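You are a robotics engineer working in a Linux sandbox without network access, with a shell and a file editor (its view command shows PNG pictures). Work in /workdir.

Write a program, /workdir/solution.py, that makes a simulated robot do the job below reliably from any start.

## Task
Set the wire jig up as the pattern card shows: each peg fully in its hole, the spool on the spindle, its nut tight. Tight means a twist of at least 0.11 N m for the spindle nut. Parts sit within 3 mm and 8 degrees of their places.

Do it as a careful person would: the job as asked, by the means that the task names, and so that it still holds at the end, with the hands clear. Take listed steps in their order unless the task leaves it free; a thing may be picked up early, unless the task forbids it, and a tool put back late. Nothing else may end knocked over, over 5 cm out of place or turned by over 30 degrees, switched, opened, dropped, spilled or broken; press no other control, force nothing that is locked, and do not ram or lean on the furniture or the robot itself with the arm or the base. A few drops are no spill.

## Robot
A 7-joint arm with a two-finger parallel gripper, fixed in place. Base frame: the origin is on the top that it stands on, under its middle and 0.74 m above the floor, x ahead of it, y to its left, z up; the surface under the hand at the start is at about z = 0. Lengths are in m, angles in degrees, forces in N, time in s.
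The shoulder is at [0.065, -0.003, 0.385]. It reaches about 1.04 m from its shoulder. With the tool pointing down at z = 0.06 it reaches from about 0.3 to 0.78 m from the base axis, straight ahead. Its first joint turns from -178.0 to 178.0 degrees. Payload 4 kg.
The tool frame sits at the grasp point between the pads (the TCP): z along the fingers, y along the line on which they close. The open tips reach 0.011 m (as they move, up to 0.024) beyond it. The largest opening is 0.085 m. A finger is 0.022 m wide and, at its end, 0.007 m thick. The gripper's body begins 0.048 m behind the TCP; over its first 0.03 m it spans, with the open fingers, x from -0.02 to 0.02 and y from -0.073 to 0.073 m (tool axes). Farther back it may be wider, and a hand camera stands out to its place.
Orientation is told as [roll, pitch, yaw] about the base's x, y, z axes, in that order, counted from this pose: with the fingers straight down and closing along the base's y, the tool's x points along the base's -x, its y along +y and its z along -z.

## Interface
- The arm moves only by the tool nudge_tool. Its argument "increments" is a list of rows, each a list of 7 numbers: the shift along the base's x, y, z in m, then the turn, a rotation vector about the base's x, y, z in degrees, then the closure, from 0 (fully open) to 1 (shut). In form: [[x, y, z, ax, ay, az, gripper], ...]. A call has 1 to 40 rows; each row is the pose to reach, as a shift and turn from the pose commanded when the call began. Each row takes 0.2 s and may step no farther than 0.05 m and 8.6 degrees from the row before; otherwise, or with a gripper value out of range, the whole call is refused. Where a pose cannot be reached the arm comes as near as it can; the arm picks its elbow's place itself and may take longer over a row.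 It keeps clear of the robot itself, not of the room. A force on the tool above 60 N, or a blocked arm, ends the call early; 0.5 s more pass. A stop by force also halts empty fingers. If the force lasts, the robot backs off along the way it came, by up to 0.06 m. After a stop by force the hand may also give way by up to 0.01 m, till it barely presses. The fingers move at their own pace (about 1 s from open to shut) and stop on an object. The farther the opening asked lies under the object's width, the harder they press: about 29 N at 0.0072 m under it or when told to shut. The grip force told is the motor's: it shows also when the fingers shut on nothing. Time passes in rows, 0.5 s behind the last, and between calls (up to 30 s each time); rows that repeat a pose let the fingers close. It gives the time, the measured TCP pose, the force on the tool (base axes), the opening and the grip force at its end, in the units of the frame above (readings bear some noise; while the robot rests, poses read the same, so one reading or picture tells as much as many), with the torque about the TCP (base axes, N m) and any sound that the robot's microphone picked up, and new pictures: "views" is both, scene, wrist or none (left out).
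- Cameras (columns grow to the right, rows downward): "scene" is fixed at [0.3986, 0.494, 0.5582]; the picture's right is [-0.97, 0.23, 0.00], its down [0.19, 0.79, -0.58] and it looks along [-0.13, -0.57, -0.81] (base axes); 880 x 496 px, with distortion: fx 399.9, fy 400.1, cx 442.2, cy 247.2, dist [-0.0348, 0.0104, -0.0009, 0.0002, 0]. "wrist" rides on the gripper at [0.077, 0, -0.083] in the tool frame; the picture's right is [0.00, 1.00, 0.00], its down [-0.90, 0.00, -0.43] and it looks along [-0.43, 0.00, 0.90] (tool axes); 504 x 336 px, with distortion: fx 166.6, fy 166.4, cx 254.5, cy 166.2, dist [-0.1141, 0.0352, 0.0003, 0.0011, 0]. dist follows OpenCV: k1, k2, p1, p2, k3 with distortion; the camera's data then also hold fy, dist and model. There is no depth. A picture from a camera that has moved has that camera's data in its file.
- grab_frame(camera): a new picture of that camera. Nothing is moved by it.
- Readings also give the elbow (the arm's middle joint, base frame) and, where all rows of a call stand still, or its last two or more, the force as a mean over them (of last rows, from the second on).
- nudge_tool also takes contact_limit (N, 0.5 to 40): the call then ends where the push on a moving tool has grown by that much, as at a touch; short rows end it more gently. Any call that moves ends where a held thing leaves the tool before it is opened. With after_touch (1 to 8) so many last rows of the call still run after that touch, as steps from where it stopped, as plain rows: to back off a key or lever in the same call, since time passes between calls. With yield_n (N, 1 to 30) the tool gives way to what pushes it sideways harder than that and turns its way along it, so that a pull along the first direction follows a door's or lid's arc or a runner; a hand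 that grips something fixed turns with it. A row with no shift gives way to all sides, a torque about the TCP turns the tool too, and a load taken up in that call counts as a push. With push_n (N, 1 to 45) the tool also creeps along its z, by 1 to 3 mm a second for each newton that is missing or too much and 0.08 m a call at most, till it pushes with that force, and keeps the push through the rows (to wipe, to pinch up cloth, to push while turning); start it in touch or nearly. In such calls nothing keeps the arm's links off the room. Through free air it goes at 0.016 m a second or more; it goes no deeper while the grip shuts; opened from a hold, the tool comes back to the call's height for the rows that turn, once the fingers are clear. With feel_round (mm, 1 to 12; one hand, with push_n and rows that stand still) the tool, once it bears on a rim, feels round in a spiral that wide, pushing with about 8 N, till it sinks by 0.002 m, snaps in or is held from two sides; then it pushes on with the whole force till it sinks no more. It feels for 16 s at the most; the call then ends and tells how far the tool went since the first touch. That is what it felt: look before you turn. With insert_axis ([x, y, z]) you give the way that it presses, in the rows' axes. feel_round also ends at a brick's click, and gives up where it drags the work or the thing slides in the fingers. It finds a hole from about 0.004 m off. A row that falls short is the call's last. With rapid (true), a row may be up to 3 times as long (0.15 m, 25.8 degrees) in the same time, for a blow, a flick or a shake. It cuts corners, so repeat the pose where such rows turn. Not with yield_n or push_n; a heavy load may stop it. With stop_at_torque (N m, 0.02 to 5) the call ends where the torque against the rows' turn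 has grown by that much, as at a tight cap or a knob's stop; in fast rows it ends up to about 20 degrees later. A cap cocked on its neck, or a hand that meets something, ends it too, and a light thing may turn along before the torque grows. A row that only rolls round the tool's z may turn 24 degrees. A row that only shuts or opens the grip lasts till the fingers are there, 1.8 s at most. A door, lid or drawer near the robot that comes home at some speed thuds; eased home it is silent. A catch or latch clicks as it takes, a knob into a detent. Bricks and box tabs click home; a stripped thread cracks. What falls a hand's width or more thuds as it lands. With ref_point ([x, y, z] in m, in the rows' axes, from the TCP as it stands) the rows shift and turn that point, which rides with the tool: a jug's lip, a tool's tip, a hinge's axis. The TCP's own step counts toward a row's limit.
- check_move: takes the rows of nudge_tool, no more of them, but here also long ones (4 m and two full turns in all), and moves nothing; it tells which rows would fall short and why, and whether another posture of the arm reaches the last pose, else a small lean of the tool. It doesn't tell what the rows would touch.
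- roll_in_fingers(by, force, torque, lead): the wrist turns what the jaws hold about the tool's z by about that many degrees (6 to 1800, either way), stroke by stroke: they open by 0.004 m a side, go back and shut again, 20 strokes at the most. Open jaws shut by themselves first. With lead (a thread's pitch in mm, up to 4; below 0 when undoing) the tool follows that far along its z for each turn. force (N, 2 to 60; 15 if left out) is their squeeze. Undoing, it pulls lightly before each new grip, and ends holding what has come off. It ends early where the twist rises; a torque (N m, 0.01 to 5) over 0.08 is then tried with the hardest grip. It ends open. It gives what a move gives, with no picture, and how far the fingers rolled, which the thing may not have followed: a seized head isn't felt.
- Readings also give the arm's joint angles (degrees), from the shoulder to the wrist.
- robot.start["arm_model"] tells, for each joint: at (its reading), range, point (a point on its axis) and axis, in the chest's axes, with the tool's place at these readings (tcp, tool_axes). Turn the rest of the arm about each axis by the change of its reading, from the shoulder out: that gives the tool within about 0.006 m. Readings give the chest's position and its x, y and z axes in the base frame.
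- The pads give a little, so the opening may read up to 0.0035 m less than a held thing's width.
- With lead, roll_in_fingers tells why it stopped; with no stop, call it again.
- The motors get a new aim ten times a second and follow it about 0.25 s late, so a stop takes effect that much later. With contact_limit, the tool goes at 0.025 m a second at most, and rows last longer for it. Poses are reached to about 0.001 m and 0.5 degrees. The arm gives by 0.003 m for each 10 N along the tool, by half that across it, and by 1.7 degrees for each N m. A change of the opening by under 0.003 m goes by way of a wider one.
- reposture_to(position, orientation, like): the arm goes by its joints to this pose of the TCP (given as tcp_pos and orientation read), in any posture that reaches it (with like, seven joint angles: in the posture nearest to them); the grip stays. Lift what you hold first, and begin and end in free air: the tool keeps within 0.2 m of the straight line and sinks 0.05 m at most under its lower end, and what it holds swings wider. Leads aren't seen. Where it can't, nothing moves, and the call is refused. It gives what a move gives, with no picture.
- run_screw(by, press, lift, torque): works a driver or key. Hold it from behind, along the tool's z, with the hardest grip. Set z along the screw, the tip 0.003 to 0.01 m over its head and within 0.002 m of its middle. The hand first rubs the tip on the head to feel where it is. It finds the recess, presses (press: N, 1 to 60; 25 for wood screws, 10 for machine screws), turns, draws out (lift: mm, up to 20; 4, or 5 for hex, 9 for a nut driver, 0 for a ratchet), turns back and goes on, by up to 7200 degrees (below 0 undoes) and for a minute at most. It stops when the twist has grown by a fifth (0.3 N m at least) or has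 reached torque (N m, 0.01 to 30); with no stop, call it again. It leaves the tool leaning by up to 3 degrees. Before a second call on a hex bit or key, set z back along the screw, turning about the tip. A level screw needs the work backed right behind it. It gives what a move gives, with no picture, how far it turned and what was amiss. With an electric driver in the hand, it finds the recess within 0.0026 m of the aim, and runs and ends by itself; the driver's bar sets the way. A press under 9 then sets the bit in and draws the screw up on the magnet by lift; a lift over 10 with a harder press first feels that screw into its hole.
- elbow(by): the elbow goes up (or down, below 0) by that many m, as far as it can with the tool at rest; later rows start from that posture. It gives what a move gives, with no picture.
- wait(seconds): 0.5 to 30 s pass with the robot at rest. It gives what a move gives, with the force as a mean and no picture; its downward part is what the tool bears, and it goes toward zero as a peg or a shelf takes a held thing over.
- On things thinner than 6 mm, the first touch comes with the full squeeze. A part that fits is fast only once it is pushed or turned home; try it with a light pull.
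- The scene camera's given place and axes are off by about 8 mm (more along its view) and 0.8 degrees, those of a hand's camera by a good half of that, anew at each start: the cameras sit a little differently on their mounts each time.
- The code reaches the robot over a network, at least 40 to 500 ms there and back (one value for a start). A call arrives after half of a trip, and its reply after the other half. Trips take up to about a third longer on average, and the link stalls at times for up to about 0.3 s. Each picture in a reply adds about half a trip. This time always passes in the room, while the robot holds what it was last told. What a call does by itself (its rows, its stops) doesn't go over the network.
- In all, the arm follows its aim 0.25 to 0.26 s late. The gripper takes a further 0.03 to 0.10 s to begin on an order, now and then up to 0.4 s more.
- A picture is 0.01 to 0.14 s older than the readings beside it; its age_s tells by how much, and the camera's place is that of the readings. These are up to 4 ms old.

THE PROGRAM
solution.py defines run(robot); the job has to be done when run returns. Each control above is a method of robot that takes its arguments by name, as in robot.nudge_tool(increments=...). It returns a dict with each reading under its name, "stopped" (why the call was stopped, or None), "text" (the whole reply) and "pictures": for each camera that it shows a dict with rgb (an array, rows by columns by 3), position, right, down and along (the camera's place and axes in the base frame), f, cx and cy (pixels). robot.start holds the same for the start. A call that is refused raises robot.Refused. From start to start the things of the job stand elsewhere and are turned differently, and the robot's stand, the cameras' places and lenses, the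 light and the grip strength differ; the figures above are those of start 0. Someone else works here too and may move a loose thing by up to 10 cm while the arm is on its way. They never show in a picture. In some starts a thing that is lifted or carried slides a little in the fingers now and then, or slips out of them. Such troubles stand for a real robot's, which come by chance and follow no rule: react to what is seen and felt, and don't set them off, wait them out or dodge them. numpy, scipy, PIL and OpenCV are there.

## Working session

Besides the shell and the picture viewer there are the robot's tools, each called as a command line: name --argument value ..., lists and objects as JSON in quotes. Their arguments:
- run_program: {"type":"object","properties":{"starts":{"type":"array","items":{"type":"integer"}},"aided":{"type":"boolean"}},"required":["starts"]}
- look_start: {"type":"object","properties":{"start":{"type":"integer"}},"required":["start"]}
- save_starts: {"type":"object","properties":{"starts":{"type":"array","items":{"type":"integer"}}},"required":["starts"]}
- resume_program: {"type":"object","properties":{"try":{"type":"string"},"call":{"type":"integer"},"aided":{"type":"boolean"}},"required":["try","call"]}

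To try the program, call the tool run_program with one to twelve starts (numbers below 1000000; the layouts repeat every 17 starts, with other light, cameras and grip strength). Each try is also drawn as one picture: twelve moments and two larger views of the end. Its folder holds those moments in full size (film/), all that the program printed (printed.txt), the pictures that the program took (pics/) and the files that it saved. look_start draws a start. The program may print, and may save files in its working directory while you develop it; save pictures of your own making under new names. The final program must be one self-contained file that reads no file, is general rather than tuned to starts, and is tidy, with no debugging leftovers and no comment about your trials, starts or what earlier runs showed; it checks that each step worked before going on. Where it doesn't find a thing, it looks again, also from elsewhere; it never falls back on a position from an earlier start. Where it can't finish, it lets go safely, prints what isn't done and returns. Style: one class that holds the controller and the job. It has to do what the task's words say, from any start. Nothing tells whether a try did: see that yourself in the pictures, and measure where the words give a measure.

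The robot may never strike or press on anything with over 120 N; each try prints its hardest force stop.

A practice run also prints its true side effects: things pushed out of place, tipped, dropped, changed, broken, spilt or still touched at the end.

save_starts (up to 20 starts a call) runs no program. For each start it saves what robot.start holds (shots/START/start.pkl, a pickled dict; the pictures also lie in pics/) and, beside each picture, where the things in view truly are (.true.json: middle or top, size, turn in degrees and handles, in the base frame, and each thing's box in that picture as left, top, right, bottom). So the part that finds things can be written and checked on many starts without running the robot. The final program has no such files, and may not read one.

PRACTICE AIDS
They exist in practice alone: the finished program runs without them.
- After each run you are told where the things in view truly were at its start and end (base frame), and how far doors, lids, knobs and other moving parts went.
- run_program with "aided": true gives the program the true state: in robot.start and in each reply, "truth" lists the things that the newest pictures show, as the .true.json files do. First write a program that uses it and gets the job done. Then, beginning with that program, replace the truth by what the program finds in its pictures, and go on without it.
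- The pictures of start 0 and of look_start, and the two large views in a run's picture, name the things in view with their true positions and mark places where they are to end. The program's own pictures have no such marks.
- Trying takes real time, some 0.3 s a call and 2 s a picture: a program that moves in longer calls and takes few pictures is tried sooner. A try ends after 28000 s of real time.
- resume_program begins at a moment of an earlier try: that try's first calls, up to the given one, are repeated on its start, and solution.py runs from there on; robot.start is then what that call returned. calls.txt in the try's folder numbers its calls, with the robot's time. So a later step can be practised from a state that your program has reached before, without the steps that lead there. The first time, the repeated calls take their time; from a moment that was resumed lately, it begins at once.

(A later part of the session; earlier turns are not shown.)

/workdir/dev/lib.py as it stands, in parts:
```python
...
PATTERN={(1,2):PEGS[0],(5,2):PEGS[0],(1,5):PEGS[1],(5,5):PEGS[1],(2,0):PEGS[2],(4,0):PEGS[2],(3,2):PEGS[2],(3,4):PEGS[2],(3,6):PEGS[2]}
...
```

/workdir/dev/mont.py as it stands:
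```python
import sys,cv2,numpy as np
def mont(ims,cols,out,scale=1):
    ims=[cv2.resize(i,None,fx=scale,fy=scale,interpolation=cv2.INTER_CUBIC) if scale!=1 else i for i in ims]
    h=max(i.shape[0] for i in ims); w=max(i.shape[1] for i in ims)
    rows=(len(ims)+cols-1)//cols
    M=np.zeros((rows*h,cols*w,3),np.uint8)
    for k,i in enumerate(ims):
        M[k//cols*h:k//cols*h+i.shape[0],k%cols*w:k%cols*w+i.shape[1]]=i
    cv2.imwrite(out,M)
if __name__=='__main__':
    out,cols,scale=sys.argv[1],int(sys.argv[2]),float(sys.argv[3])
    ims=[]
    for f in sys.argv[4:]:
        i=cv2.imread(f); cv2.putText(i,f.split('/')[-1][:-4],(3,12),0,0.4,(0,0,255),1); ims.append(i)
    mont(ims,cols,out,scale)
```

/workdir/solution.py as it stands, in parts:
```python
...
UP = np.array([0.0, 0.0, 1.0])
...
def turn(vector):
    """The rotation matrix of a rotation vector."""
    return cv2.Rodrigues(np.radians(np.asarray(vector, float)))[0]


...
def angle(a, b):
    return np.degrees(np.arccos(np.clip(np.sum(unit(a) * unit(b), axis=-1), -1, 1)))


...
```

run_program --starts '[340002,340003,340005,340006,340007,340008,340009,340010,340011,340012,340013,340015]'

```text
start 340002: the program ran to its end; ended at 1268 s after 561 calls; force stops 0; side effects: none; picture: runs/039_start340002/film.png
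truly, at the start (base frame, m): wire jig middle [0.402, 0.102, 0.035], turned 53.0 degrees; large former middle [0.597, 0.303, 0.026], turned 93.0 degrees; large former middle [0.621, 0.4, 0.016], turned 38.0 degrees; medium former middle [0.484, 0.351, 0.016], turned 44.0 degrees; medium former middle [0.697, 0.274, 0.013], turned 75.0 degrees; brass peg middle [0.663, 0.298, 0.028], turned 135.0 degrees; brass peg middle [0.55, 0.041, 0.006], turned 54.0 degrees; brass peg middle [0.433, -0.057, 0.016], turned 167.0 degrees; brass peg middle [0.723, 0.219, 0.016], turned 30.0 degrees; brass peg middle [0.569, 0.406, 0.016], turned -154.0 degrees; copper spool middle [0.333, -0.09, 0.023], turned -162.0 degrees; spindle nut middle [0.225, -0.021, 0.019], turned -150.0 degrees; jig parts board middle [0.443, 0.109, 0.013], turned -135.0 degrees
truly, at the end (base frame, m): wire jig middle [0.402, 0.104, 0.035], turned 53.0 degrees; large former middle [0.39, 0.121, 0.039], turned 85.0 degrees; large former middle [0.343, 0.056, 0.039], turned 18.0 degrees; medium former middle [0.391, 0.02, 0.039], turned 8.0 degrees; medium former middle [0.438, 0.085, 0.039], turned -149.0 degrees; brass peg middle [0.346, 0.128, 0.039], turned 128.0 degrees; brass peg middle [0.43, 0.041, 0.039], turned 35.0 degrees; brass peg middle [0.322, 0.097, 0.039], turned -170.0 degrees; brass peg middle [0.398, 0.065, 0.039], turned 24.0 degrees; brass peg middle [0.366, 0.088, 0.039], turned -176.0 degrees; copper spool middle [0.434, 0.181, 0.033], turned 146.0 degrees; spindle nut middle [0.435, 0.181, 0.053], turned -71.0 degrees; jig parts board middle [0.443, 0.11, 0.013], turned -135.0 degrees; jig pattern card middle [0.667, -0.046, 0.133], turned -135.0 degrees
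Setback: the fingers missed the nut.
The jig is set up as the card shows.

start 340003: the program ran to its end; ended at 1006 s after 507 calls; force stops 0; side effects: none; picture: runs/039_start340003/film.png
truly, at the start (base frame, m): wire jig middle [0.444, 0.194, 0.032], turned -79.0 degrees; large former middle [0.663, 0.198, 0.016], turned 51.0 degrees; large former middle [0.679, -0.054, 0.016], turned -79.0 degrees; medium former middle [0.564, 0.014, 0.028], turned -93.0 degrees; medium former middle [0.784, -0.079, 0.016], turned -158.0 degrees; brass peg middle [0.792, -0.045, 0.016], turned 32.0 degrees; brass peg middle [0.828, 0.131, 0.016], turned 27.0 degrees; brass peg middle [0.514, -0.029, 0.028], turned 176.0 degrees; brass peg middle [0.614, 0.153, 0.028], turned 158.0 degrees; brass peg middle [0.653, 0.157, 0.028], turned 85.0 degrees; copper spool middle [0.275, 0.189, 0.011], turned -155.0 degrees; spindle nut middle [0.215, 0.068, 0.019], turned -111.0 degrees; jig pattern card middle [0.47, -0.211, 0.133], turned 178.0 degrees; jig parts board middle [0.49, 0.064, 0.013], turned -180.0 degrees
truly, at the end (base frame, m): wire jig middle [0.443, 0.196, 0.032], turned -79.0 degrees; large former middle [0.464, 0.193, 0.036], turned 62.0 degrees; large former middle [0.449, 0.272, 0.03], turned -79.0 degrees; medium former middle [0.39, 0.26, 0.031], turned -50.0 degrees; medium former middle [0.405, 0.182, 0.037], turned -132.0 degrees; brass peg middle [0.492, 0.259, 0.031], turned 74.0 degrees; brass peg middle [0.499, 0.22, 0.034], turned 20.0 degrees; brass peg middle [0.378, 0.217, 0.034], turned -143.0 degrees; brass peg middle [0.417, 0.225, 0.034], turned 169.0 degrees; brass peg middle [0.456, 0.232, 0.033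], turned 81.0 degrees; copper spool middle [0.478, 0.12, 0.036], turned -173.0 degrees; spindle nut middle [0.478, 0.121, 0.056], turned -112.0 degrees; jig parts board middle [0.49, 0.064, 0.013], turned -180.0 degrees; jig pattern card middle [0.47, -0.211, 0.133], turned 178.0 degrees
The jig is set up as the card shows.

start 340005: the program ran to its end; ended at 897 s after 476 calls; force stops 0; side effects: none; picture: runs/039_start340005/film.png
truly, at the start (base frame, m): wire jig middle [0.49, 0.156, 0.035], turned -135.0 degrees; large former middle [0.73, 0.428, 0.016], turned -54.0 degrees; large former middle [0.706, 0.341, 0.025], turned 72.0 degrees; medium former middle [0.57, 0.45, 0.016], turned 76.0 degrees; medium former middle [0.414, 0.276, 0.016], turned -40.0 degrees; brass peg middle [0.664, 0.474, 0.016], turned 118.0 degrees; brass peg middle [0.628, 0.212, 0.03], turned -179.0 degrees; brass peg middle [0.788, 0.293, 0.006], turned 45.0 degrees; brass peg middle [0.675, 0.182, 0.016], turned 175.0 degrees; brass peg middle [0.61, 0.432, 0.016], turned 109.0 degrees; copper spool middle [0.349, -0.014, 0.023], turned 178.0 degrees; spindle nut middle [0.33, 0.197, 0.007], turned 146.0 degrees; jig pattern card middle [0.684, -0.036, 0.133], turned -127.0 degrees
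truly, at the end (base frame, m): wire jig middle [0.491, 0.157, 0.035], turned -135.0 degrees; large former middle [0.557, 0.195, 0.039], turned -127.0 degrees; large former middle [0.501, 0.138, 0.039], turned 109.0 degrees; medium former middle [0.458, 0.181, 0.039], turned 63.0 degrees; medium former middle [0.515, 0.237, 0.039], turned -55.0 degrees; brass peg middle [0.543, 0.124, 0.039], turned 88.0 degrees; brass peg middle [0.571, 0.152, 0.039], turned 147.0 degrees; brass peg middle [0.473, 0.223, 0.039], turned 43.0 degrees; brass peg middle [0.501, 0.195, 0.039], turned 175.0 degrees; brass peg middle [0.529, 0.166, 0.039], turned 94.0 degrees; copper spool middle [0.447, 0.085, 0.033], turned -166.0 degrees; spindle nut middle [0.447, 0.085, 0.053], turned 121.0 degrees; jig parts board middle [0.514, 0.18, 0.013], turned -135.0 degrees; jig pattern card middle [0.684, -0.036, 0.133], turned -127.0 degrees
The jig is set up as the card shows.

start 340006: the program ran to its end; ended at 1178 s after 586 calls; force stops 0; side effects: none; picture: runs/039_start340006/film.png
truly, at the start (base frame, m): wire jig middle [0.296, 0.252, 0.031], turned 146.0 degrees; large former middle [0.61, 0.403, 0.016], turned 27.0 degrees; large former middle [0.527, 0.443, 0.016], turned -96.0 degrees; medium former middle [0.411, 0.132, 0.028], turned -53.0 degrees; medium former middle [0.486, 0.126, 0.028], turned -177.0 degrees; brass peg middle [0.378, 0.107, 0.028], turned -115.0 degrees; brass peg middle [0.488, 0.389, 0.016], turned -16.0 degrees; brass peg middle [0.659, 0.229, 0.016], turned 100.0 degrees; brass peg middle [0.631, 0.261, 0.028], turned -122.0 degrees; brass peg middle [0.451, 0.034, 0.016], turned 110.0 degrees; copper spool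 middle [0.203, 0.064, 0.023], turned 155.0 degrees; spindle nut middle [0.218, -0.012, 0.019], turned 179.0 degrees; jig pattern card middle [0.593, -0.063, 0.133], turned -125.0 degrees; jig parts board middle [0.407, 0.144, 0.013], turned -135.0 degrees
truly, at the end (base frame, m): wire jig middle [0.294, 0.253, 0.031], turned 146.0 degrees; large former middle [0.277, 0.239, 0.035], turned 35.0 degrees; large former middle [0.344, 0.196, 0.039], turned -98.0 degrees; medium former middle [0.31, 0.289, 0.034], turned -24.0 degrees; medium former middle [0.377, 0.245, 0.039], turned -150.0 degrees; brass peg middle [0.311, 0.217, 0.037], turned -88.0 degrees; brass peg middle [0.272, 0.195, 0.036], turned -15.0 degrees; brass peg middle [0.355, 0.284, 0.036], turned 127.0 degrees; brass peg middle [0.305, 0.173, 0.039], turned -96.0 degrees; brass peg middle [0.333, 0.25, 0.036], turned 151.0 degrees; copper spool middle [0.216, 0.281, 0.025], turned -165.0 degrees; spindle nut middle [0.214, 0.282, 0.044], turned -107.0 degrees; jig parts board middle [0.407, 0.144, 0.013], turned -135.0 degrees
Setback: brass peg in E1: it did not go in.
Setback: the spool left the fingers.
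The jig is set up as the card shows.

start 340007: the program ran to its end; ended at 1143 s after 491 calls; force stops 0; side effects: none; picture: runs/039_start340007/film.png
truly, at the start (base frame, m): wire jig middle [0.644, 0.236, 0.035], turned 0.0 degrees; large former middle [0.508, 0.1, 0.016], turned -31.0 degrees; large former middle [0.415, 0.118, 0.016], turned 126.0 degrees; medium former middle [0.354, 0.325, 0.028], turned 0.0 degrees; medium former middle [0.488, 0.198, 0.03], turned 65.0 degrees; brass peg middle [0.37, 0.116, 0.006], turned 15.0 degrees; brass peg middle [0.335, 0.371, 0.016], turned 156.0 degrees; brass peg middle [0.368, 0.096, 0.016], turned 121.0 degrees; brass peg middle [0.328, 0.107, 0.016], turned 4.0 degrees; brass peg middle [0.721, 0.105, 0.016], turned -111.0 degrees; copper spool middle [0.868, 0.202, 0.023], turned -56.0 degrees; spindle nut middle [0.569, 0.109, 0.007], turned 171.0 degrees
truly, at the end (base frame, m): wire jig middle [0.645, 0.236, 0.035], turned 0.0 degrees; large former middle [0.571, 0.256, 0.039], turned -16.0 degrees; large former middle [0.651, 0.256, 0.039], turned 125.0 degrees; medium former middle [0.571, 0.196, 0.039], turned -30.0 degrees; medium former middle [0.651, 0.196, 0.039], turned 52.0 degrees; brass peg middle [0.612, 0.256, 0.039], turned 171.0 degrees; brass peg middle [0.591, 0.296, 0.039], turned 126.0 degrees; brass peg middle [0.611, 0.176, 0.039], turned -141.0 degrees; brass peg middle [0.611, 0.216, 0.039], turned 3.0 degrees; brass peg middle [0.632, 0.296, 0.039], turned -96.0 degrees; copper spool middle [0.726, 0.256, 0.033], turned -73.0 degrees; spindle nut middle [0.726, 0.255, 0.053], turned -170.0 degrees; jig parts board middle [0.611, 0.236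, 0.013], turned 0.0 degrees; jig pattern card middle [0.609, 0.478, 0.133], turned -9.0 degrees
The jig is set up as the card shows.

start 340008: the program ran to its end; ended at 1145 s after 579 calls; force stops 0; side effects: none; picture: runs/039_start340008/film.png
truly, at the start (base frame, m): wire jig middle [0.347, -0.017, 0.033], turned -163.0 degrees; large former middle [0.514, 0.014, 0.016], turned -75.0 degrees; large former middle [0.783, -0.206, 0.016], turned -58.0 degrees; medium former middle [0.42, -0.188, 0.028], turned -138.0 degrees; medium former middle [0.689, -0.229, 0.028], turned 109.0 degrees; brass peg middle [0.749, -0.255, 0.016], turned 89.0 degrees; brass peg middle [0.618, -0.25, 0.006], turned 63.0 degrees; brass peg middle [0.69, -0.161, 0.021], turned 148.0 degrees; brass peg middle [0.57, -0.15, 0.03], turned -52.0 degrees; brass peg middle [0.511, -0.246, 0.016], turned -64.0 degrees; copper spool middle [0.314, -0.2, 0.023], turned 75.0 degrees; spindle nut middle [0.195, -0.253, 0.012], turned -4.0 degrees; jig pattern card middle [0.417, -0.373, 0.133], turned -178.0 degrees; jig parts board middle [0.44, -0.136, 0.013], turned -180.0 degrees
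truly, at the end (base frame, m): wire jig middle [0.347, -0.017, 0.033], turned -162.0 degrees; large former middle [0.423, -0.013, 0.036], turned -71.0 degrees; large former middle [0.347, -0.037, 0.038], turned 63.0 degrees; medium former middle [0.405, 0.044, 0.031], turned -105.0 degrees; medium former middle [0.329, 0.02, 0.033], turned 127.0 degrees; brass peg middle [0.373, 0.013, 0.034], turned 122.0 degrees; brass peg middle [0.417, -0.057, 0.04], turned -103.0 degrees; brass peg middle [0.378, -0.069, 0.041], turned -37.0 degrees; brass peg middle [0.361, 0.051, 0.03], turned -14.0 degrees; brass peg middle [0.386, -0.025, 0.037], turned 15.0 degrees; copper spool middle [0.276, -0.06, 0.035], turned 29.0 degrees; spindle nut middle [0.276, -0.059, 0.054], turned 23.0 degrees; jig parts board middle [0.44, -0.137, 0.013], turned -180.0 degrees; jig pattern card middle [0.417, -0.373, 0.133], turned -178.0 degrees
The jig is set up as the card shows.

start 340009: the program ran to its end; ended at 1373 s after 819 calls; force stops 0; side effects: none; picture: runs/039_start340009/film.png
truly, at the start (base frame, m): wire jig middle [0.398, 0.332, 0.033], turned 78.0 degrees; large former middle [0.463, 0.146, 0.028], turned -50.0 degrees; large former middle [0.359, 0.056, 0.016], turned 140.0 degrees; medium former middle [0.714, 0.328, 0.016], turned -55.0 degrees; medium former middle [0.63, 0.342, 0.016], turned -143.0 degrees; brass peg middle [0.515, 0.173, 0.028], turned -37.0 degrees; brass peg middle [0.741, 0.156, 0.016], turned -155.0 degrees; brass peg middle [0.398, 0.107, 0.016], turned -67.0 degrees; brass peg middle [0.611, 0.248, 0.028], turned 153.0 degrees; brass peg middle [0.77, 0.248, 0.016], turned 138.0 degrees; copper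 spool middle [0.243, 0.326, 0.019], turned -8.0 degrees; spindle nut middle [0.196, 0.121, 0.019], turned 80.0 degrees; jig parts board middle [0.44, 0.214, 0.013], turned -180.0 degrees
truly, at the end (base frame, m): wire jig middle [0.399, 0.334, 0.033], turned 78.0 degrees; large former middle [0.38, 0.345, 0.036], turned -17.0 degrees; large former middle [0.364, 0.267, 0.042], turned -104.0 degrees; medium former middle [0.439, 0.333, 0.037], turned -35.0 degrees; medium former middle [0.422, 0.255, 0.043], turned -141.0 degrees; brass peg middle [0.337, 0.334, 0.037], turned 7.0 degrees; brass peg middle [0.329, 0.295, 0.04], turned -107.0 degrees; brass peg middle [0.372, 0.306, 0.039], turned -64.0 degrees; brass peg middle [0.451, 0.29, 0.04], turned 170.0 degrees; brass peg middle [0.411, 0.298, 0.039], turned 156.0 degrees; copper spool middle [0.396, 0.418, 0.025], turned -23.0 degrees; spindle nut middle [0.396, 0.419, 0.044], turned -141.0 degrees; jig parts board middle [0.44, 0.214, 0.013], turned 180.0 degrees; jig pattern card middle [0.414, -0.058, 0.133], turned 180.0 degrees
Setback: the large former left the fingers.
Setback: the large former left the fingers.
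Setback: the brass peg left the fingers.
Setback: the nut left the fingers.
Setback: the fingers missed the nut.
The jig is set up as the card shows.

start 340010: the program ran to its end; ended at 1052 s after 483 calls; force stops 0; side effects: none; picture: runs/039_start340010/film.png
truly, at the start (base frame, m): wire jig middle [0.384, 0.191, 0.035], turned -135.0 degrees; large former middle [0.704, 0.346, 0.016], turned -81.0 degrees; large former middle [0.424, 0.449, 0.016], turned -91.0 degrees; medium former middle [0.661, 0.462, 0.016], turned 96.0 degrees; medium former middle [0.4, 0.388, 0.016], turned 5.0 degrees; brass peg middle [0.592, 0.438, 0.028], turned 20.0 degrees; brass peg middle [0.55, 0.405, 0.028], turned 138.0 degrees; brass peg middle [0.555, 0.496, 0.016], turned -142.0 degrees; brass peg middle [0.64, 0.295, 0.016], turned -36.0 degrees; brass peg middle [0.596, 0.49, 0.016], turned -76.0 degrees; copper spool middle [0.225, 0.225, 0.011], turned 16.0 degrees; spindle nut middle [0.204, -0.033, 0.007], turned 20.0 degrees; jig parts board middle [0.407, 0.215, 0.013], turned -135.0 degrees; jig pattern card middle [0.585, -0.001, 0.133], turned -136.0 degrees
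truly, at the end (base frame, m): wire jig middle [0.384, 0.191, 0.035], turned -135.0 degrees; large former middle [0.393, 0.172, 0.039], turned -80.0 degrees; large former middle [0.45, 0.229, 0.039], turned -156.0 degrees; medium former middle [0.351, 0.215, 0.039], turned 96.0 degrees; medium former middle [0.408, 0.272, 0.039], turned -9.0 degrees; brass peg middle [0.365, 0.257, 0.039], turned 19.0 degrees; brass peg middle [0.464, 0.187, 0.039], turned 109.0 degrees; brass peg middle [0.422, 0.201, 0.039], turned -157.0 degrees; brass peg middle [0.436, 0.158, 0.039], turned -36.0 degrees; brass peg middle [0.393, 0.229, 0.039], turned -91.0 degrees; copper spool middle [0.34, 0.12, 0.033], turned -49.0 degrees; spindle nut middle [0.34, 0.12, 0.053], turned 56.0 degrees; jig parts board middle [0.407, 0.215, 0.013], turned -135.0 degrees; jig pattern card middle [0.585, -0.001, 0.133], turned -136.0 degrees
The jig is set up as the card shows.

start 340011: the program ran to its end; ended at 1188 s after 595 calls; force stops 0; side effects: none; picture: runs/039_start340011/film.png
truly, at the start (base frame, m): wire jig middle [0.469, 0.206, 0.035], turned -111.0 degrees; large former middle [0.752, 0.316, 0.016], turned 38.0 degrees; large former middle [0.697, 0.253, 0.028], turned 33.0 degrees; medium former middle [0.772, -0.01, 0.01], turned 40.0 degrees; medium former middle [0.839, 0.198, 0.01], turned 89.0 degrees; brass peg middle [0.627, 0.049, 0.016], turned -93.0 degrees; brass peg middle [0.631, 0.139, 0.021], turned -178.0 degrees; brass peg middle [0.635, 0.315, 0.016], turned 35.0 degrees; brass peg middle [0.658, 0.202, 0.03], turned 136.0 degrees; brass peg middle [0.782, 0.044, 0.006], turned 5.0 degrees; copper spool middle [0.267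, 0.088, 0.023], turned -97.0 degrees; spindle nut middle [0.238, 0.2, 0.019], turned -59.0 degrees; jig pattern card middle [0.491, -0.075, 0.133], turned -179.0 degrees; jig parts board middle [0.49, 0.164, 0.013], turned -180.0 degrees
truly, at the end (base frame, m): wire jig middle [0.469, 0.206, 0.035], turned -111.0 degrees; large former middle [0.514, 0.268, 0.039], turned 47.0 degrees; large former middle [0.486, 0.193, 0.039], turned 42.0 degrees; medium former middle [0.429, 0.214, 0.039], turned 27.0 degrees; medium former middle [0.457, 0.289, 0.039], turned -41.0 degrees; brass peg middle [0.499, 0.231, 0.039], turned -69.0 degrees; brass peg middle [0.462, 0.245, 0.039], turned -150.0 degrees; brass peg middle [0.53, 0.197, 0.039], turned 31.0 degrees; brass peg middle [0.544, 0.235, 0.039], turned 149.0 degrees; brass peg middle [0.425, 0.259, 0.039], turned 32.0 degrees; copper spool middle [0.459, 0.123, 0.033], turned -149.0 degrees; spindle nut middle [0.459, 0.123, 0.053], turned -73.0 degrees; jig parts board middle [0.49, 0.164, 0.013], turned 180.0 degrees; jig pattern card middle [0.491, -0.075, 0.133], turned -179.0 degrees
Setback: no way to the medium former.
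The jig is set up as the card shows.

start 340012: the program ran to its end; ended at 1036 s after 448 calls; force stops 0; side effects: none; picture: runs/039_start340012/film.png
truly, at the start (base frame, m): wire jig middle [0.644, 0.236, 0.035], turned 0.0 degrees; large former middle [0.278, 0.249, 0.016], turned 7.0 degrees; large former middle [0.334, 0.142, 0.028], turned 96.0 degrees; medium former middle [0.317, 0.362, 0.016], turned -126.0 degrees; medium former middle [0.544, 0.347, 0.016], turned 90.0 degrees; brass peg middle [0.529, 0.098, 0.016], turned -151.0 degrees; brass peg middle [0.483, 0.117, 0.006], turned -160.0 degrees; brass peg middle [0.395, 0.108, 0.016], turned 151.0 degrees; brass peg middle [0.474, 0.258, 0.028], turned 178.0 degrees; brass peg middle [0.398, 0.321, 0.028], turned 125.0 degrees; copper spool middle [0.838, 0.092, 0.011], turned 46.0 degrees; spindle nut middle [0.65, 0.096, 0.007], turned 132.0 degrees; jig parts board middle [0.61, 0.236, 0.013], turned 0.0 degrees
truly, at the end (base frame, m): wire jig middle [0.645, 0.236, 0.035], turned 0.0 degrees; large former middle [0.571, 0.256, 0.039], turned -9.0 degrees; large former middle [0.651, 0.255, 0.039], turned 96.0 degrees; medium former middle [0.651, 0.196, 0.039], turned -158.0 degrees; medium former middle [0.571, 0.196, 0.039], turned 76.0 degrees; brass peg middle [0.611, 0.256, 0.039], turned 179.0 degrees; brass peg middle [0.611, 0.216, 0.039], turned -178.0 degrees; brass peg middle [0.592, 0.296, 0.039], turned 179.0 degrees; brass peg middle [0.632, 0.296, 0.039], turned -153.0 degrees; brass peg middle [0.611, 0.176, 0.039], turned 94.0 degrees; copper spool middle [0.726, 0.256, 0.033], turned 1.0 degrees; spindle nut middle [0.726, 0.255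, 0.053], turned 146.0 degrees; jig parts board middle [0.61, 0.236, 0.013], turned 0.0 degrees; jig pattern card middle [0.59, 0.489, 0.133], turned 0.0 degrees
The jig is set up as the card shows.

start 340013: the program ran to its end; ended at 1348 s after 671 calls; force stops 0; side effects: none; picture: runs/039_start340013/film.png
truly, at the start (base frame, m): wire jig middle [0.419, 0.227, 0.035], turned -135.0 degrees; large former middle [0.617, 0.329, 0.03], turned -109.0 degrees; large former middle [0.534, 0.436, 0.03], turned 166.0 degrees; medium former middle [0.547, 0.388, 0.023], turned 85.0 degrees; medium former middle [0.729, 0.408, 0.016], turned 95.0 degrees; brass peg middle [0.534, 0.513, 0.006], turned 44.0 degrees; brass peg middle [0.352, 0.32, 0.016], turned -37.0 degrees; brass peg middle [0.587, 0.512, 0.028], turned -45.0 degrees; brass peg middle [0.402, 0.378, 0.016], turned 11.0 degrees; brass peg middle [0.703, 0.461, 0.016], turned 3.0 degrees; copper spool middle [0.301, -0.034, 0.02], turned 140.0 degrees; spindle nut middle [0.266, 0.112, 0.019], turned 55.0 degrees
truly, at the end (base frame, m): wire jig middle [0.419, 0.225, 0.035], turned -135.0 degrees; large former middle [0.429, 0.207, 0.039], turned 86.0 degrees; large former middle [0.485, 0.264, 0.039], turned 94.0 degrees; medium former middle [0.443, 0.305, 0.039], turned 99.0 degrees; medium former middle [0.386, 0.249, 0.039], turned 95.0 degrees; brass peg middle [0.5, 0.221, 0.039], turned 56.0 degrees; brass peg middle [0.457, 0.235, 0.039], turned -51.0 degrees; brass peg middle [0.471, 0.193, 0.039], turned 155.0 degrees; brass peg middle [0.428, 0.263, 0.039], turned 2.0 degrees; brass peg middle [0.401, 0.291, 0.039], turned 18.0 degrees; copper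 spool middle [0.376, 0.154, 0.033], turned 138.0 degrees; spindle nut middle [0.376, 0.154, 0.053], turned 61.0 degrees; jig parts board middle [0.443, 0.25, 0.013], turned -135.0 degrees; jig pattern card middle [0.638, 0.05, 0.133], turned -146.0 degrees
Setback: the brass peg left the fingers.
Setback: the brass peg left the fingers.
The jig is set up as the card shows.

start 340015: the program ran to its end; ended at 846 s after 463 calls; force stops 0; side effects: none; picture: runs/039_start340015/film.png
truly, at the start (base frame, m): wire jig middle [0.378, 0.173, 0.035], turned 128.0 degrees; large former middle [0.748, 0.348, 0.016], turned 174.0 degrees; large former middle [0.704, 0.381, 0.016], turned -166.0 degrees; medium former middle [0.646, 0.433, 0.016], turned -117.0 degrees; medium former middle [0.679, 0.125, 0.016], turned 165.0 degrees; brass peg middle [0.524, 0.354, 0.016], turned -112.0 degrees; brass peg middle [0.588, 0.228, 0.028], turned -19.0 degrees; brass peg middle [0.47, 0.291, 0.016], turned -1.0 degrees; brass peg middle [0.582, 0.195, 0.03], turned -53.0 degrees; brass peg middle [0.435, 0.282, 0.016], turned 80.0 degrees; copper spool middle [0.271, -0.101, 0.011], turned -72.0 degrees; spindle nut middle [0.568, 0.115, 0.019], turned -16.0 degrees; jig parts board middle [0.478, 0.144, 0.013], turned -135.0 degrees
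truly, at the end (base frame, m): wire jig middle [0.378, 0.172, 0.035], turned 128.0 degrees; large former middle [0.407, 0.102, 0.039], turned 136.0 degrees; large former middle [0.358, 0.165, 0.039], turned -158.0 degrees; medium former middle [0.455, 0.139, 0.039], turned -138.0 degrees; medium former middle [0.405, 0.202, 0.039], turned 121.0 degrees; brass peg middle [0.446, 0.183, 0.039], turned -119.0 degrees; brass peg middle [0.338, 0.125, 0.039], turned -65.0 degrees; brass peg middle [0.414, 0.158, 0.039], turned -8.0 degrees; brass peg middle [0.363, 0.093, 0.039], turned -67.0 degrees; brass peg middle [0.383, 0.133, 0.039], turned 59.0 degrees; copper spool middle [0.312, 0.224, 0.033], turned -3.0 degrees; spindle nut middle [0.312, 0.224, 0.053], turned -1.0 degrees; jig parts board middle [0.478, 0.144, 0.013], turned -135.0 degrees; jig pattern card middle [0.65, -0.072, 0.133], turned -134.0 degrees
The jig is set up as the card shows.
```

```bash
cd /workdir; cat dev/endcheck.py | head -40; ls runs/039_start340009; grep -n -i "torque" runs/039_start340009/calls.txt | tail -3 | cut -c1-300
```

```text
exec(open('/workdir/dev/lib.py').read())
PAT={(1,2):PEGS[0],(5,2):PEGS[0],(1,5):PEGS[1],(5,5):PEGS[1],(2,0):PEGS[2],(4,0):PEGS[2],(3,2):PEGS[2],(3,4):PEGS[2],(3,6):PEGS[2]}
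NAMES={'copper spool':'spool','spindle nut':'nut'}
for d in sys.argv[1:]:
    D=pickle.load(open(d+'/log.pkl','rb')); T=max((s['truth'] for s in D['snaps'][-3:]),key=len); jig=D['jig']; out=[]
    for s in make_slots(PAT):
        want=to_world(jig,s.place-UP*(SHAPES[s.kind][0][1]+SHAPES[s.kind][-1][2])/2)
        t=min([t for t in T if NAMES.get(t['name'],t['name'])==s.kind],key=lambda t:np.linalg.norm(want-t['centre']),default=None)
        out.append('%s%.1f/%s'%(s.kind[0],1e3*np.linalg.norm(want-t['centre']),t['tilt']) if t else '-')
    print(d[-3:],*out)
calls.txt
film
film.png
pics
printed.txt
solution.py
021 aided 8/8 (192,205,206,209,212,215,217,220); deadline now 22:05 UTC
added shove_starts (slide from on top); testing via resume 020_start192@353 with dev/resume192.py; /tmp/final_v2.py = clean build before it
```

View /workdir/runs/039_start340009/film.png

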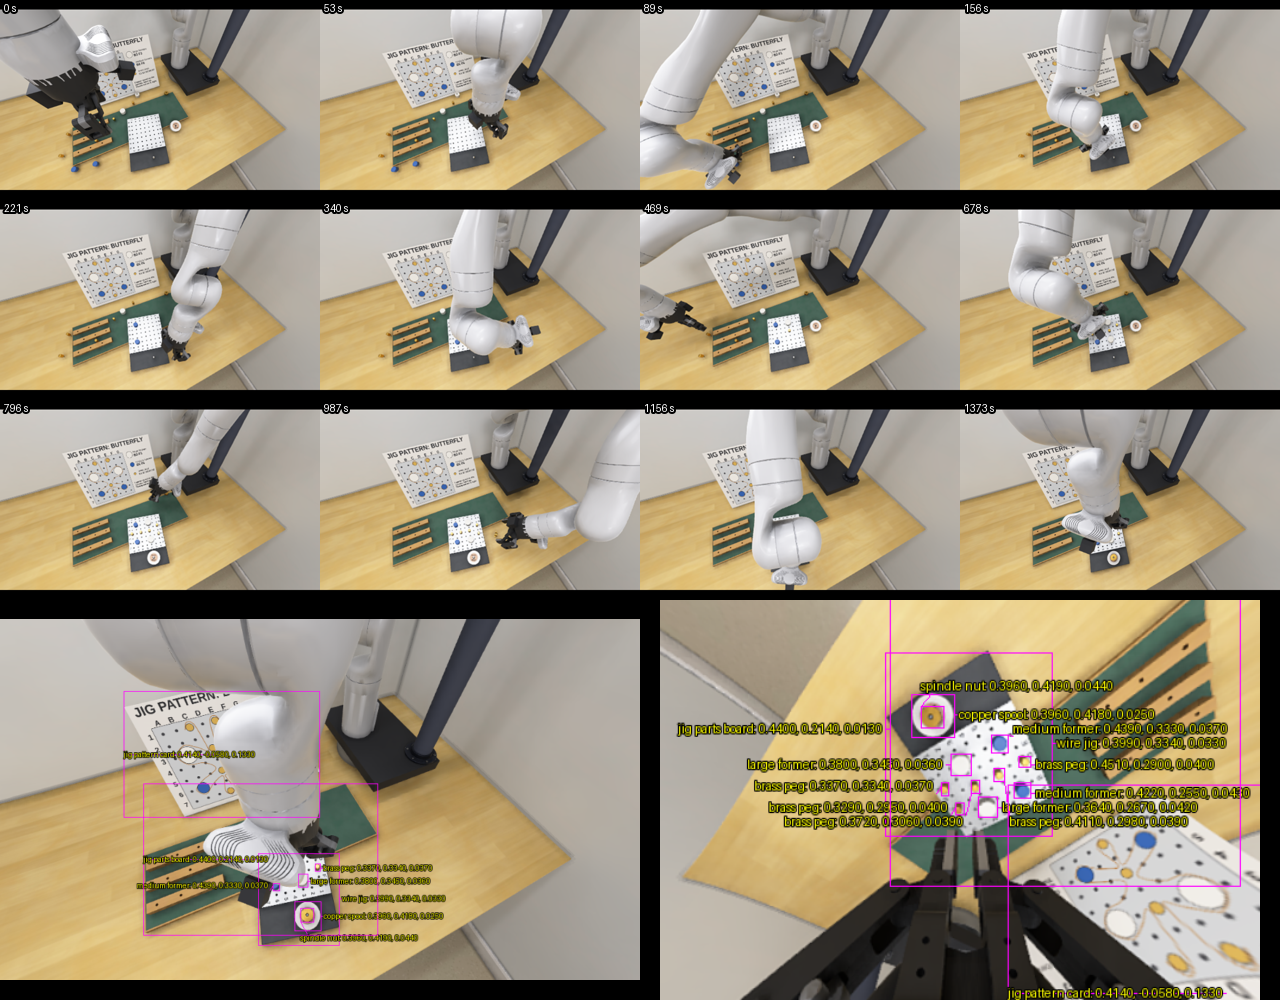

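```bash
cd /workdir; cat > /tmp/t.py <<'EOF'
exec(open('/workdir/dev/lib.py').read())
from scipy.optimize import linear_sum_assignment
E={2:"53 402 104 35 390 121 39 343 56 39 391 20 39 438 85 39 346 128 39 430 41 39 322 97 39 398 65 39 366 88 39 434 181 33 435 181 53",
3:"-79 443 196 32 464 193 36 449 272 30 390 260 31 405 182 37 492 259 31 499 220 34 378 217 34 417 225 34 456 232 33 478 120 36 478 121 56",
5:"-135 491 157 35 557 195 39 501 138 39 458 181 39 515 237 39 543 124 39 571 152 39 473 223 39 501 195 39 529 166 39 447 85 33 447 85 53",
6:"146 294 253 31 277 239 35 344 196 39 310 289 34 377 245 39 311 217 37 272 195 36 355 284 36 305 173 39 333 250 36 216 281 25 214 282 44",
7:"0 645 236 35 571 256 39 651 256 39 571 196 39 651 196 39 612 256 39 591 296 39 611 176 39 611 216 39 632 296 39 726 256 33 726 255 53",
8:"-162 347 -17 33 423 -13 36 347 -37 38 405 44 31 329 20 33 373 13 34 417 -57 40 378 -69 41 361 51 30 386 -25 37 276 -60 35 276 -59 54",
9:"78 399 334 33 380 345 36 364 267 42 439 333 37 422 255 43 337 334 37 329 295 40 372 306 39 451 290 40 411 298 39 396 418 25 396 419 44",
10:"-135 384 191 35 393 172 39 450 229 39 351 215 39 408 272 39 365 257 39 464 187 39 422 201 39 436 158 39 393 229 39 340 120 33 340 120 53",
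11:"-111 469 206 35 514 268 39 486 193 39 429 214 39 457 289 39 499 231 39 462 245 39 530 197 39 544 235 39 425 259 39 459 123 33 459 123 53",
12:"0 645 236 35 571 256 39 651 255 39 651 196 39 571 196 39 611 256 39 611 216 39 592 296 39 632 296 39 611 176 39 726 256 33 726 255 53",
13:"-135 419 225 35 429 207 39 485 264 39 443 305 39 386 249 39 500 221 39 457 235 39 471 193 39 428 263 39 401 291 39 376 154 33 376 154 53",
15:"128 378 172 35 407 102 39 358 165 39 455 139 39 405 202 39 446 183 39 338 125 39 414 158 39 363 93 39 383 133 39 312 224 33 312 224 53"}
M=np.array([[33.5,0,1]]+[[(c-3)*20,(3-r)*20,4.5] for c,r in PATTERN]+[[115,20,-1],[115,20,19]]); K=np.array([0,1,1,2,2,3,3,3,3,3,4,5])
for s,t in E.items():
    v=np.array(t.split(),float); T=v[1:].reshape(-1,3); W=(M-M[0])@turn(v[0]*UP).T+T[0]
    T=T[linear_sum_assignment(np.linalg.norm(W[:,None]-T,axis=2)+1e3*(K[:,None]!=K))[1]]
    R=Rotation.align_vectors(T-T.mean(0),M-M.mean(0))[0]; e=np.linalg.norm(R.apply(M-M[0])+T[0]-T,axis=1)
    print(340000+s,'worst %.1f mm'%e.max(),'jig tilt %.1f'%angle(R.apply(UP),UP))
EOF
python /tmp/t.py; tail -32 runs/039_start340009/calls.txt | cut -c1-200 | head -20; cmp solution.py /tmp/final_v6.py && echo same
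```

```text
340002 worst 1.3 mm jig tilt 0.2
340003 worst 1.0 mm jig tilt 4.3
340005 worst 0.8 mm jig tilt 0.2
340006 worst 1.3 mm jig tilt 3.5
340007 worst 1.0 mm jig tilt 0.2
340008 worst 1.2 mm jig tilt 5.1
340009 worst 1.2 mm jig tilt 4.5
340010 worst 0.9 mm jig tilt 0.2
340011 worst 1.0 mm jig tilt 0.2
340012 worst 1.3 mm jig tilt 0.2
340013 worst 1.1 mm jig tilt 0.2
340015 worst 1.2 mm jig tilt 0.2
788 1321.7 s nudge_tool
789 1324.6 s nudge_tool
790 1325.6 s nudge_tool
791 1326.9 s nudge_tool
792 1328.1 s nudge_tool
793 1329.6 s elbow
794 1330.4 s nudge_tool
795 1334.7 s nudge_tool
796 1335.8 s nudge_tool
797 1337.6 s nudge_tool
798 1339.0 s nudge_tool
799 1339.0 s grab_frame
800 1340.5 s nudge_tool
801 1340.5 s grab_frame
802 1342.3 s nudge_tool
803 1342.4 s grab_frame
804 1346.2 s elbow
805 1349.6 s nudge_tool
806 1349.6 s grab_frame
807 1351.7 s nudge_tool
same
```

```bash
cd /workdir; grep -h -i "torque" runs/03[78]*/log.txt | sed -e 's/q \[[^]]*\]//' -e 's/  */ /g' | cut -c1-220 | tail -6; cat src/p4_grips.py; grep -n -i -E "start [0-9]|trial|debug|earlier run|layout" solution.py
```

```text
 * nudge_tool {} [396.6 429.2 66.9] F [-0.9, 1.0, 0.8] stopped in row 3: the torque grew by the amount asked; the commanded pose is now the measured one ('stopped in row 3', 'the torque grew by the amount asked; the comm
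 * nudge_tool {} [396.2 427.8 67.9] F [-1.1, 0.9, 0.8] stopped in row 8: the torque grew by the amount asked; the commanded pose is now the measured one ('stopped in row 8', 'the torque grew by the amount asked; the comm
 * nudge_tool {} [457.9 123. 76. ] F [-0.3, 0.9, -0.4] stopped in row 3: the torque grew by the amount asked; the commanded pose is now the measured one ('stopped in row 3', 'the torque grew by the amount asked; the comm
 * nudge_tool {} [458. 123. 74.3] F [-1.2, -1.4, 0.0] stopped in row 7: the torque grew by the amount asked; the commanded pose is now the measured one ('stopped in row 7', 'the torque grew by the amount asked; the comma
 * nudge_tool {} [376.7 157.5 76. ] F [-0.8, -1.5, 0.4] stopped in row 18: the torque grew by the amount asked; the commanded pose is now the measured one ('stopped in row 18', 'the torque grew by the amount asked; the c
 * nudge_tool {} [372.6 156.8 76.3] F [-2.0, 0.0, 0.5] stopped in row 8: the torque grew by the amount asked; the commanded pose is now the measured one ('stopped in row 8', 'the torque grew by the amount asked; the comm
# ---------------------------------------------------------------- places and grips

def make_spot(name, kind, floor, entry=0.0, rest=0.0, spare=0.0, lean=60.5, tilt=0, **where):
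    """A place for a part: a named slot on the jig, or a nameless one on the table.

    The part bears on the rim `entry` above its place and, once in, comes to rest `rest` above it. The
    fingers have room down to `floor` below its middle, and may leave it `spare` short of home. The
    hand may `lean` so far. At a `tilt` of 0 the part stands, at 90 it lies, at 180 it is upside down.
    """
    return Record(name=name, kind=kind, floor=floor, entry=entry, rest=rest, spare=spare, lean=lean, tilt=tilt,
                  filled=False, tight=False, grip=None, **where)


def make_slots(pattern):
    """Where each part belongs, in the jig's frame and in the order of work."""
    cells = sorted(pattern, key=lambda cell: np.hypot(cell[0] - 3, cell[1] - 3))
    pegs = [make_spot(f"{pattern[column, row]} in {'ABCDEFG'[column]}{row + 1}", pattern[column, row], 0.010,
                      entry=0.011, spare=0.005, place=GRID[CELLS.index((column, row))] * JIG_PITCH + UP * 0.010)
            for column, row in cells]
    spool = make_spot("spool on the spindle", "spool", 0.011, entry=SPINDLE_LENGTH, place=SPINDLE + UP * 0.011)
    nut = make_spot("nut tight on the spindle", "nut", 0.0065, entry=0.0125, rest=0.0065, lean=20.5,
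                    place=SPINDLE + UP * 0.0325)
    return pegs + [spool, nut]


def pitch_of(axis):
    """The angle by which an axis in the tool frame leans from the fingers towards the camera."""
    return np.degrees(np.arctan2(axis[0], axis[2]))


def grip_for(part, R, skew=0.0):
    """A part as the fingers would hold it at an orientation, once they have turned it by `skew` on the table.

    They hold it by its sides or, if its axis lies along their closing line, by its ends.
    """
    axis, pieces = turn(skew * UP) @ part.axis @ R, SHAPES[part.kind]
    by_ends = abs(axis[1]) > 0.7
    axis = unit(axis * ([0, 1, 0] if by_ends else [1, 0, 1]))
    p = -axis * (pieces[0][1] + pieces[-1][2]) / 2 * by_ends
    span = np.abs((part_points(part) - part.p) @ R[:, 1] + p[1]).max()
    return Record(kind=part.kind, p=p, axis=axis, down=-UP @ R, by_ends=by_ends, opening=2 * (span + SIDE_GAP),
                  width=pieces[-1][2] - pieces[0][1] if by_ends else width_of(part.kind))


def lean_for(grip, spot):
    """How far the hand must lean about its closing line to set a gripped part down at a spot."""
    if grip.by_ends:
        return -pitch_of(grip.down) if spot.tilt == 90 else 90.0
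    return np.copysign(spot.tilt, pitch_of(grip.axis)) - pitch_of(grip.axis)


def overreach(grip, middles, spot):
    """How much too far down the fingertips reach when a part, held at these places, is home."""
    down = turn([0, -lean_for(grip, spot), 0])[:, 2]
    return PAD_HALF * abs(down[0]) + fingertip(grip.width) * down[2] - middles @ down - spot.floor + 0.002


def best_place(grip, part, R, spot, solids):
    """The merit and the place (in the tool frame) at which a part sits best between the pads; or None."""
    _, start, end = SHAPES[part.kind][0]
    tip = fingertip(grip.width)
    across = [0.0] if spot.rest else np.arange(-0.015, 0.0151, 0.001)
    middles = grip.p + mesh(across, [0.0], tip + np.arange(-0.018, 0.006, 0.001))
    line = middles[:, None] + np.linspace(start, end, 21)[:, None] * grip.axis
    depth = np.minimum(PAD_HALF - np.abs(line[..., 0]), tip - line[..., 2])
    hold = (end - start) * ramp(depth, 0.002 * grip.by_ends, 0.005).mean(axis=1) / (1 + 2 * grip.by_ends)
    short = overreach(grip, middles, spot)
    usable = (hold > 0.0018) & (short <= spot.spare + 0.001 * (not spot.name))
    if not usable.any():
        return None
    middles, hold, short, y = middles[usable], hold[usable], short[usable], grip.opening / 2 + 0.007
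    ends = np.vstack([skin((-PAD_HALF, grip.width / 2, tip - 0.012), (PAD_HALF, y, tip), 0.006),
                      skin((-0.008, y, tip - 0.02), (0.008, y + 0.006, tip - 0.005), 0.008)])
    points = part.p + (np.vstack([ends, ends * [1, -1, 1]]) - middles[:, None]) @ R.T
    gap = gap_to_any(solids, points).min(axis=1)
    merit = (np.minimum(hold, 0.7 * (end - start)) + np.minimum(gap, 0.002) + 0.3 * np.minimum(gap, 0.006)
             - 0.3 * np.maximum(short, 0) - 0.15 * np.abs(middles[:, 0]))
    merit = np.where(gap > 0.001, merit, -np.inf)
    return (1000 * merit.max(), middles[merit.argmax()]) if gap.max() > 0.001 else None


def fits(pose, opening, solids):
    """The clearance of the hand at an opening; its body counts as a little larger."""
    fingers, body = hand_points(round(opening, 3))
    return min(clearance(to_world(pose, fingers), solids), clearance(to_world(pose, body), solids) - 0.004)


def hand_turns(part, awkward):
    """Yields (orientation, skew) of the hand round a part; for an awkward one also skewed and by its ends."""
    tilt = angle(part.axis, -UP)
    for skew in (0, 15, -15, 30, -30) if awkward and abs(tilt - 90) < 15 else (0,):
        axes, turns = axes_along(turn(skew * UP) @ part.axis), [turn([0, pitch, 0]) for pitch in PITCHES]
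        if awkward and abs(skew) < 20:
            turns += [turn([90, 0, 0]), turn([-90, 0, 0])]
        for roll in np.arange(0, 360, 7.5 if 20 < tilt < 160 else 15):
            rolled = axes @ turn(roll * UP)
            yield from ((rolled @ R, skew) for R in turns if angle((rolled @ R)[:, 2], -UP) < 62)


def shove_starts(part, way, fingers):
    """Yields (TCP place, whether on top) from which the shut fingers can move a part along a way.

    They push it from behind or, unless it would roll away under them, bear on it and slide it.
    """
    points, side = part_points(part), np.cross(UP, way)
    floor, top, lowest = points[:, 2].min(), points[:, 2].max(), fingers[:, 2].min()
    advances = np.arange(0.008, 0.021, 0.004)[:, None, None] * way
    for level in (floor + 0.003, top - 0.005):
        low = fingers[fingers[:, 2] < lowest + top - level]
        behind = (way * (np.min(points @ way) - np.max(low @ way) - SHOVE_GAP) + UP * (level - lowest)
                  + side * (part.p @ side - np.mean(low @ side)))
        for p in (behind + side * aside for aside in (0, 0.004, -0.004, 0.008, -0.008)):
            if gap_to(part_solids(part)[0], low + p + advances).min() < -0.0025:
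                yield p, False
    sole = fingers[fingers[:, 2] < lowest + 0.001]
    if len(sole) > 2 and (abs(part.axis[2]) > 0.97 or abs(part.axis @ way) > 0.95):
        over = np.r_[part.p[:2], top] - sole.mean(axis=0)
        for ahead, share in product((0, 0.005), (0, 0.25, -0.25)):
            yield over + way * ahead + side * share * np.ptp(sole @ side), True


777:        trial = score(moved.reshape(-1, 3), turned.reshape(-1, 3)).reshape(tries, -1)
778:        pick = trial.argmax(axis=0), np.arange(len(values))
779:        better = (trial[pick] > values)[:, None]
781:        values = np.maximum(values, trial[pick])
```

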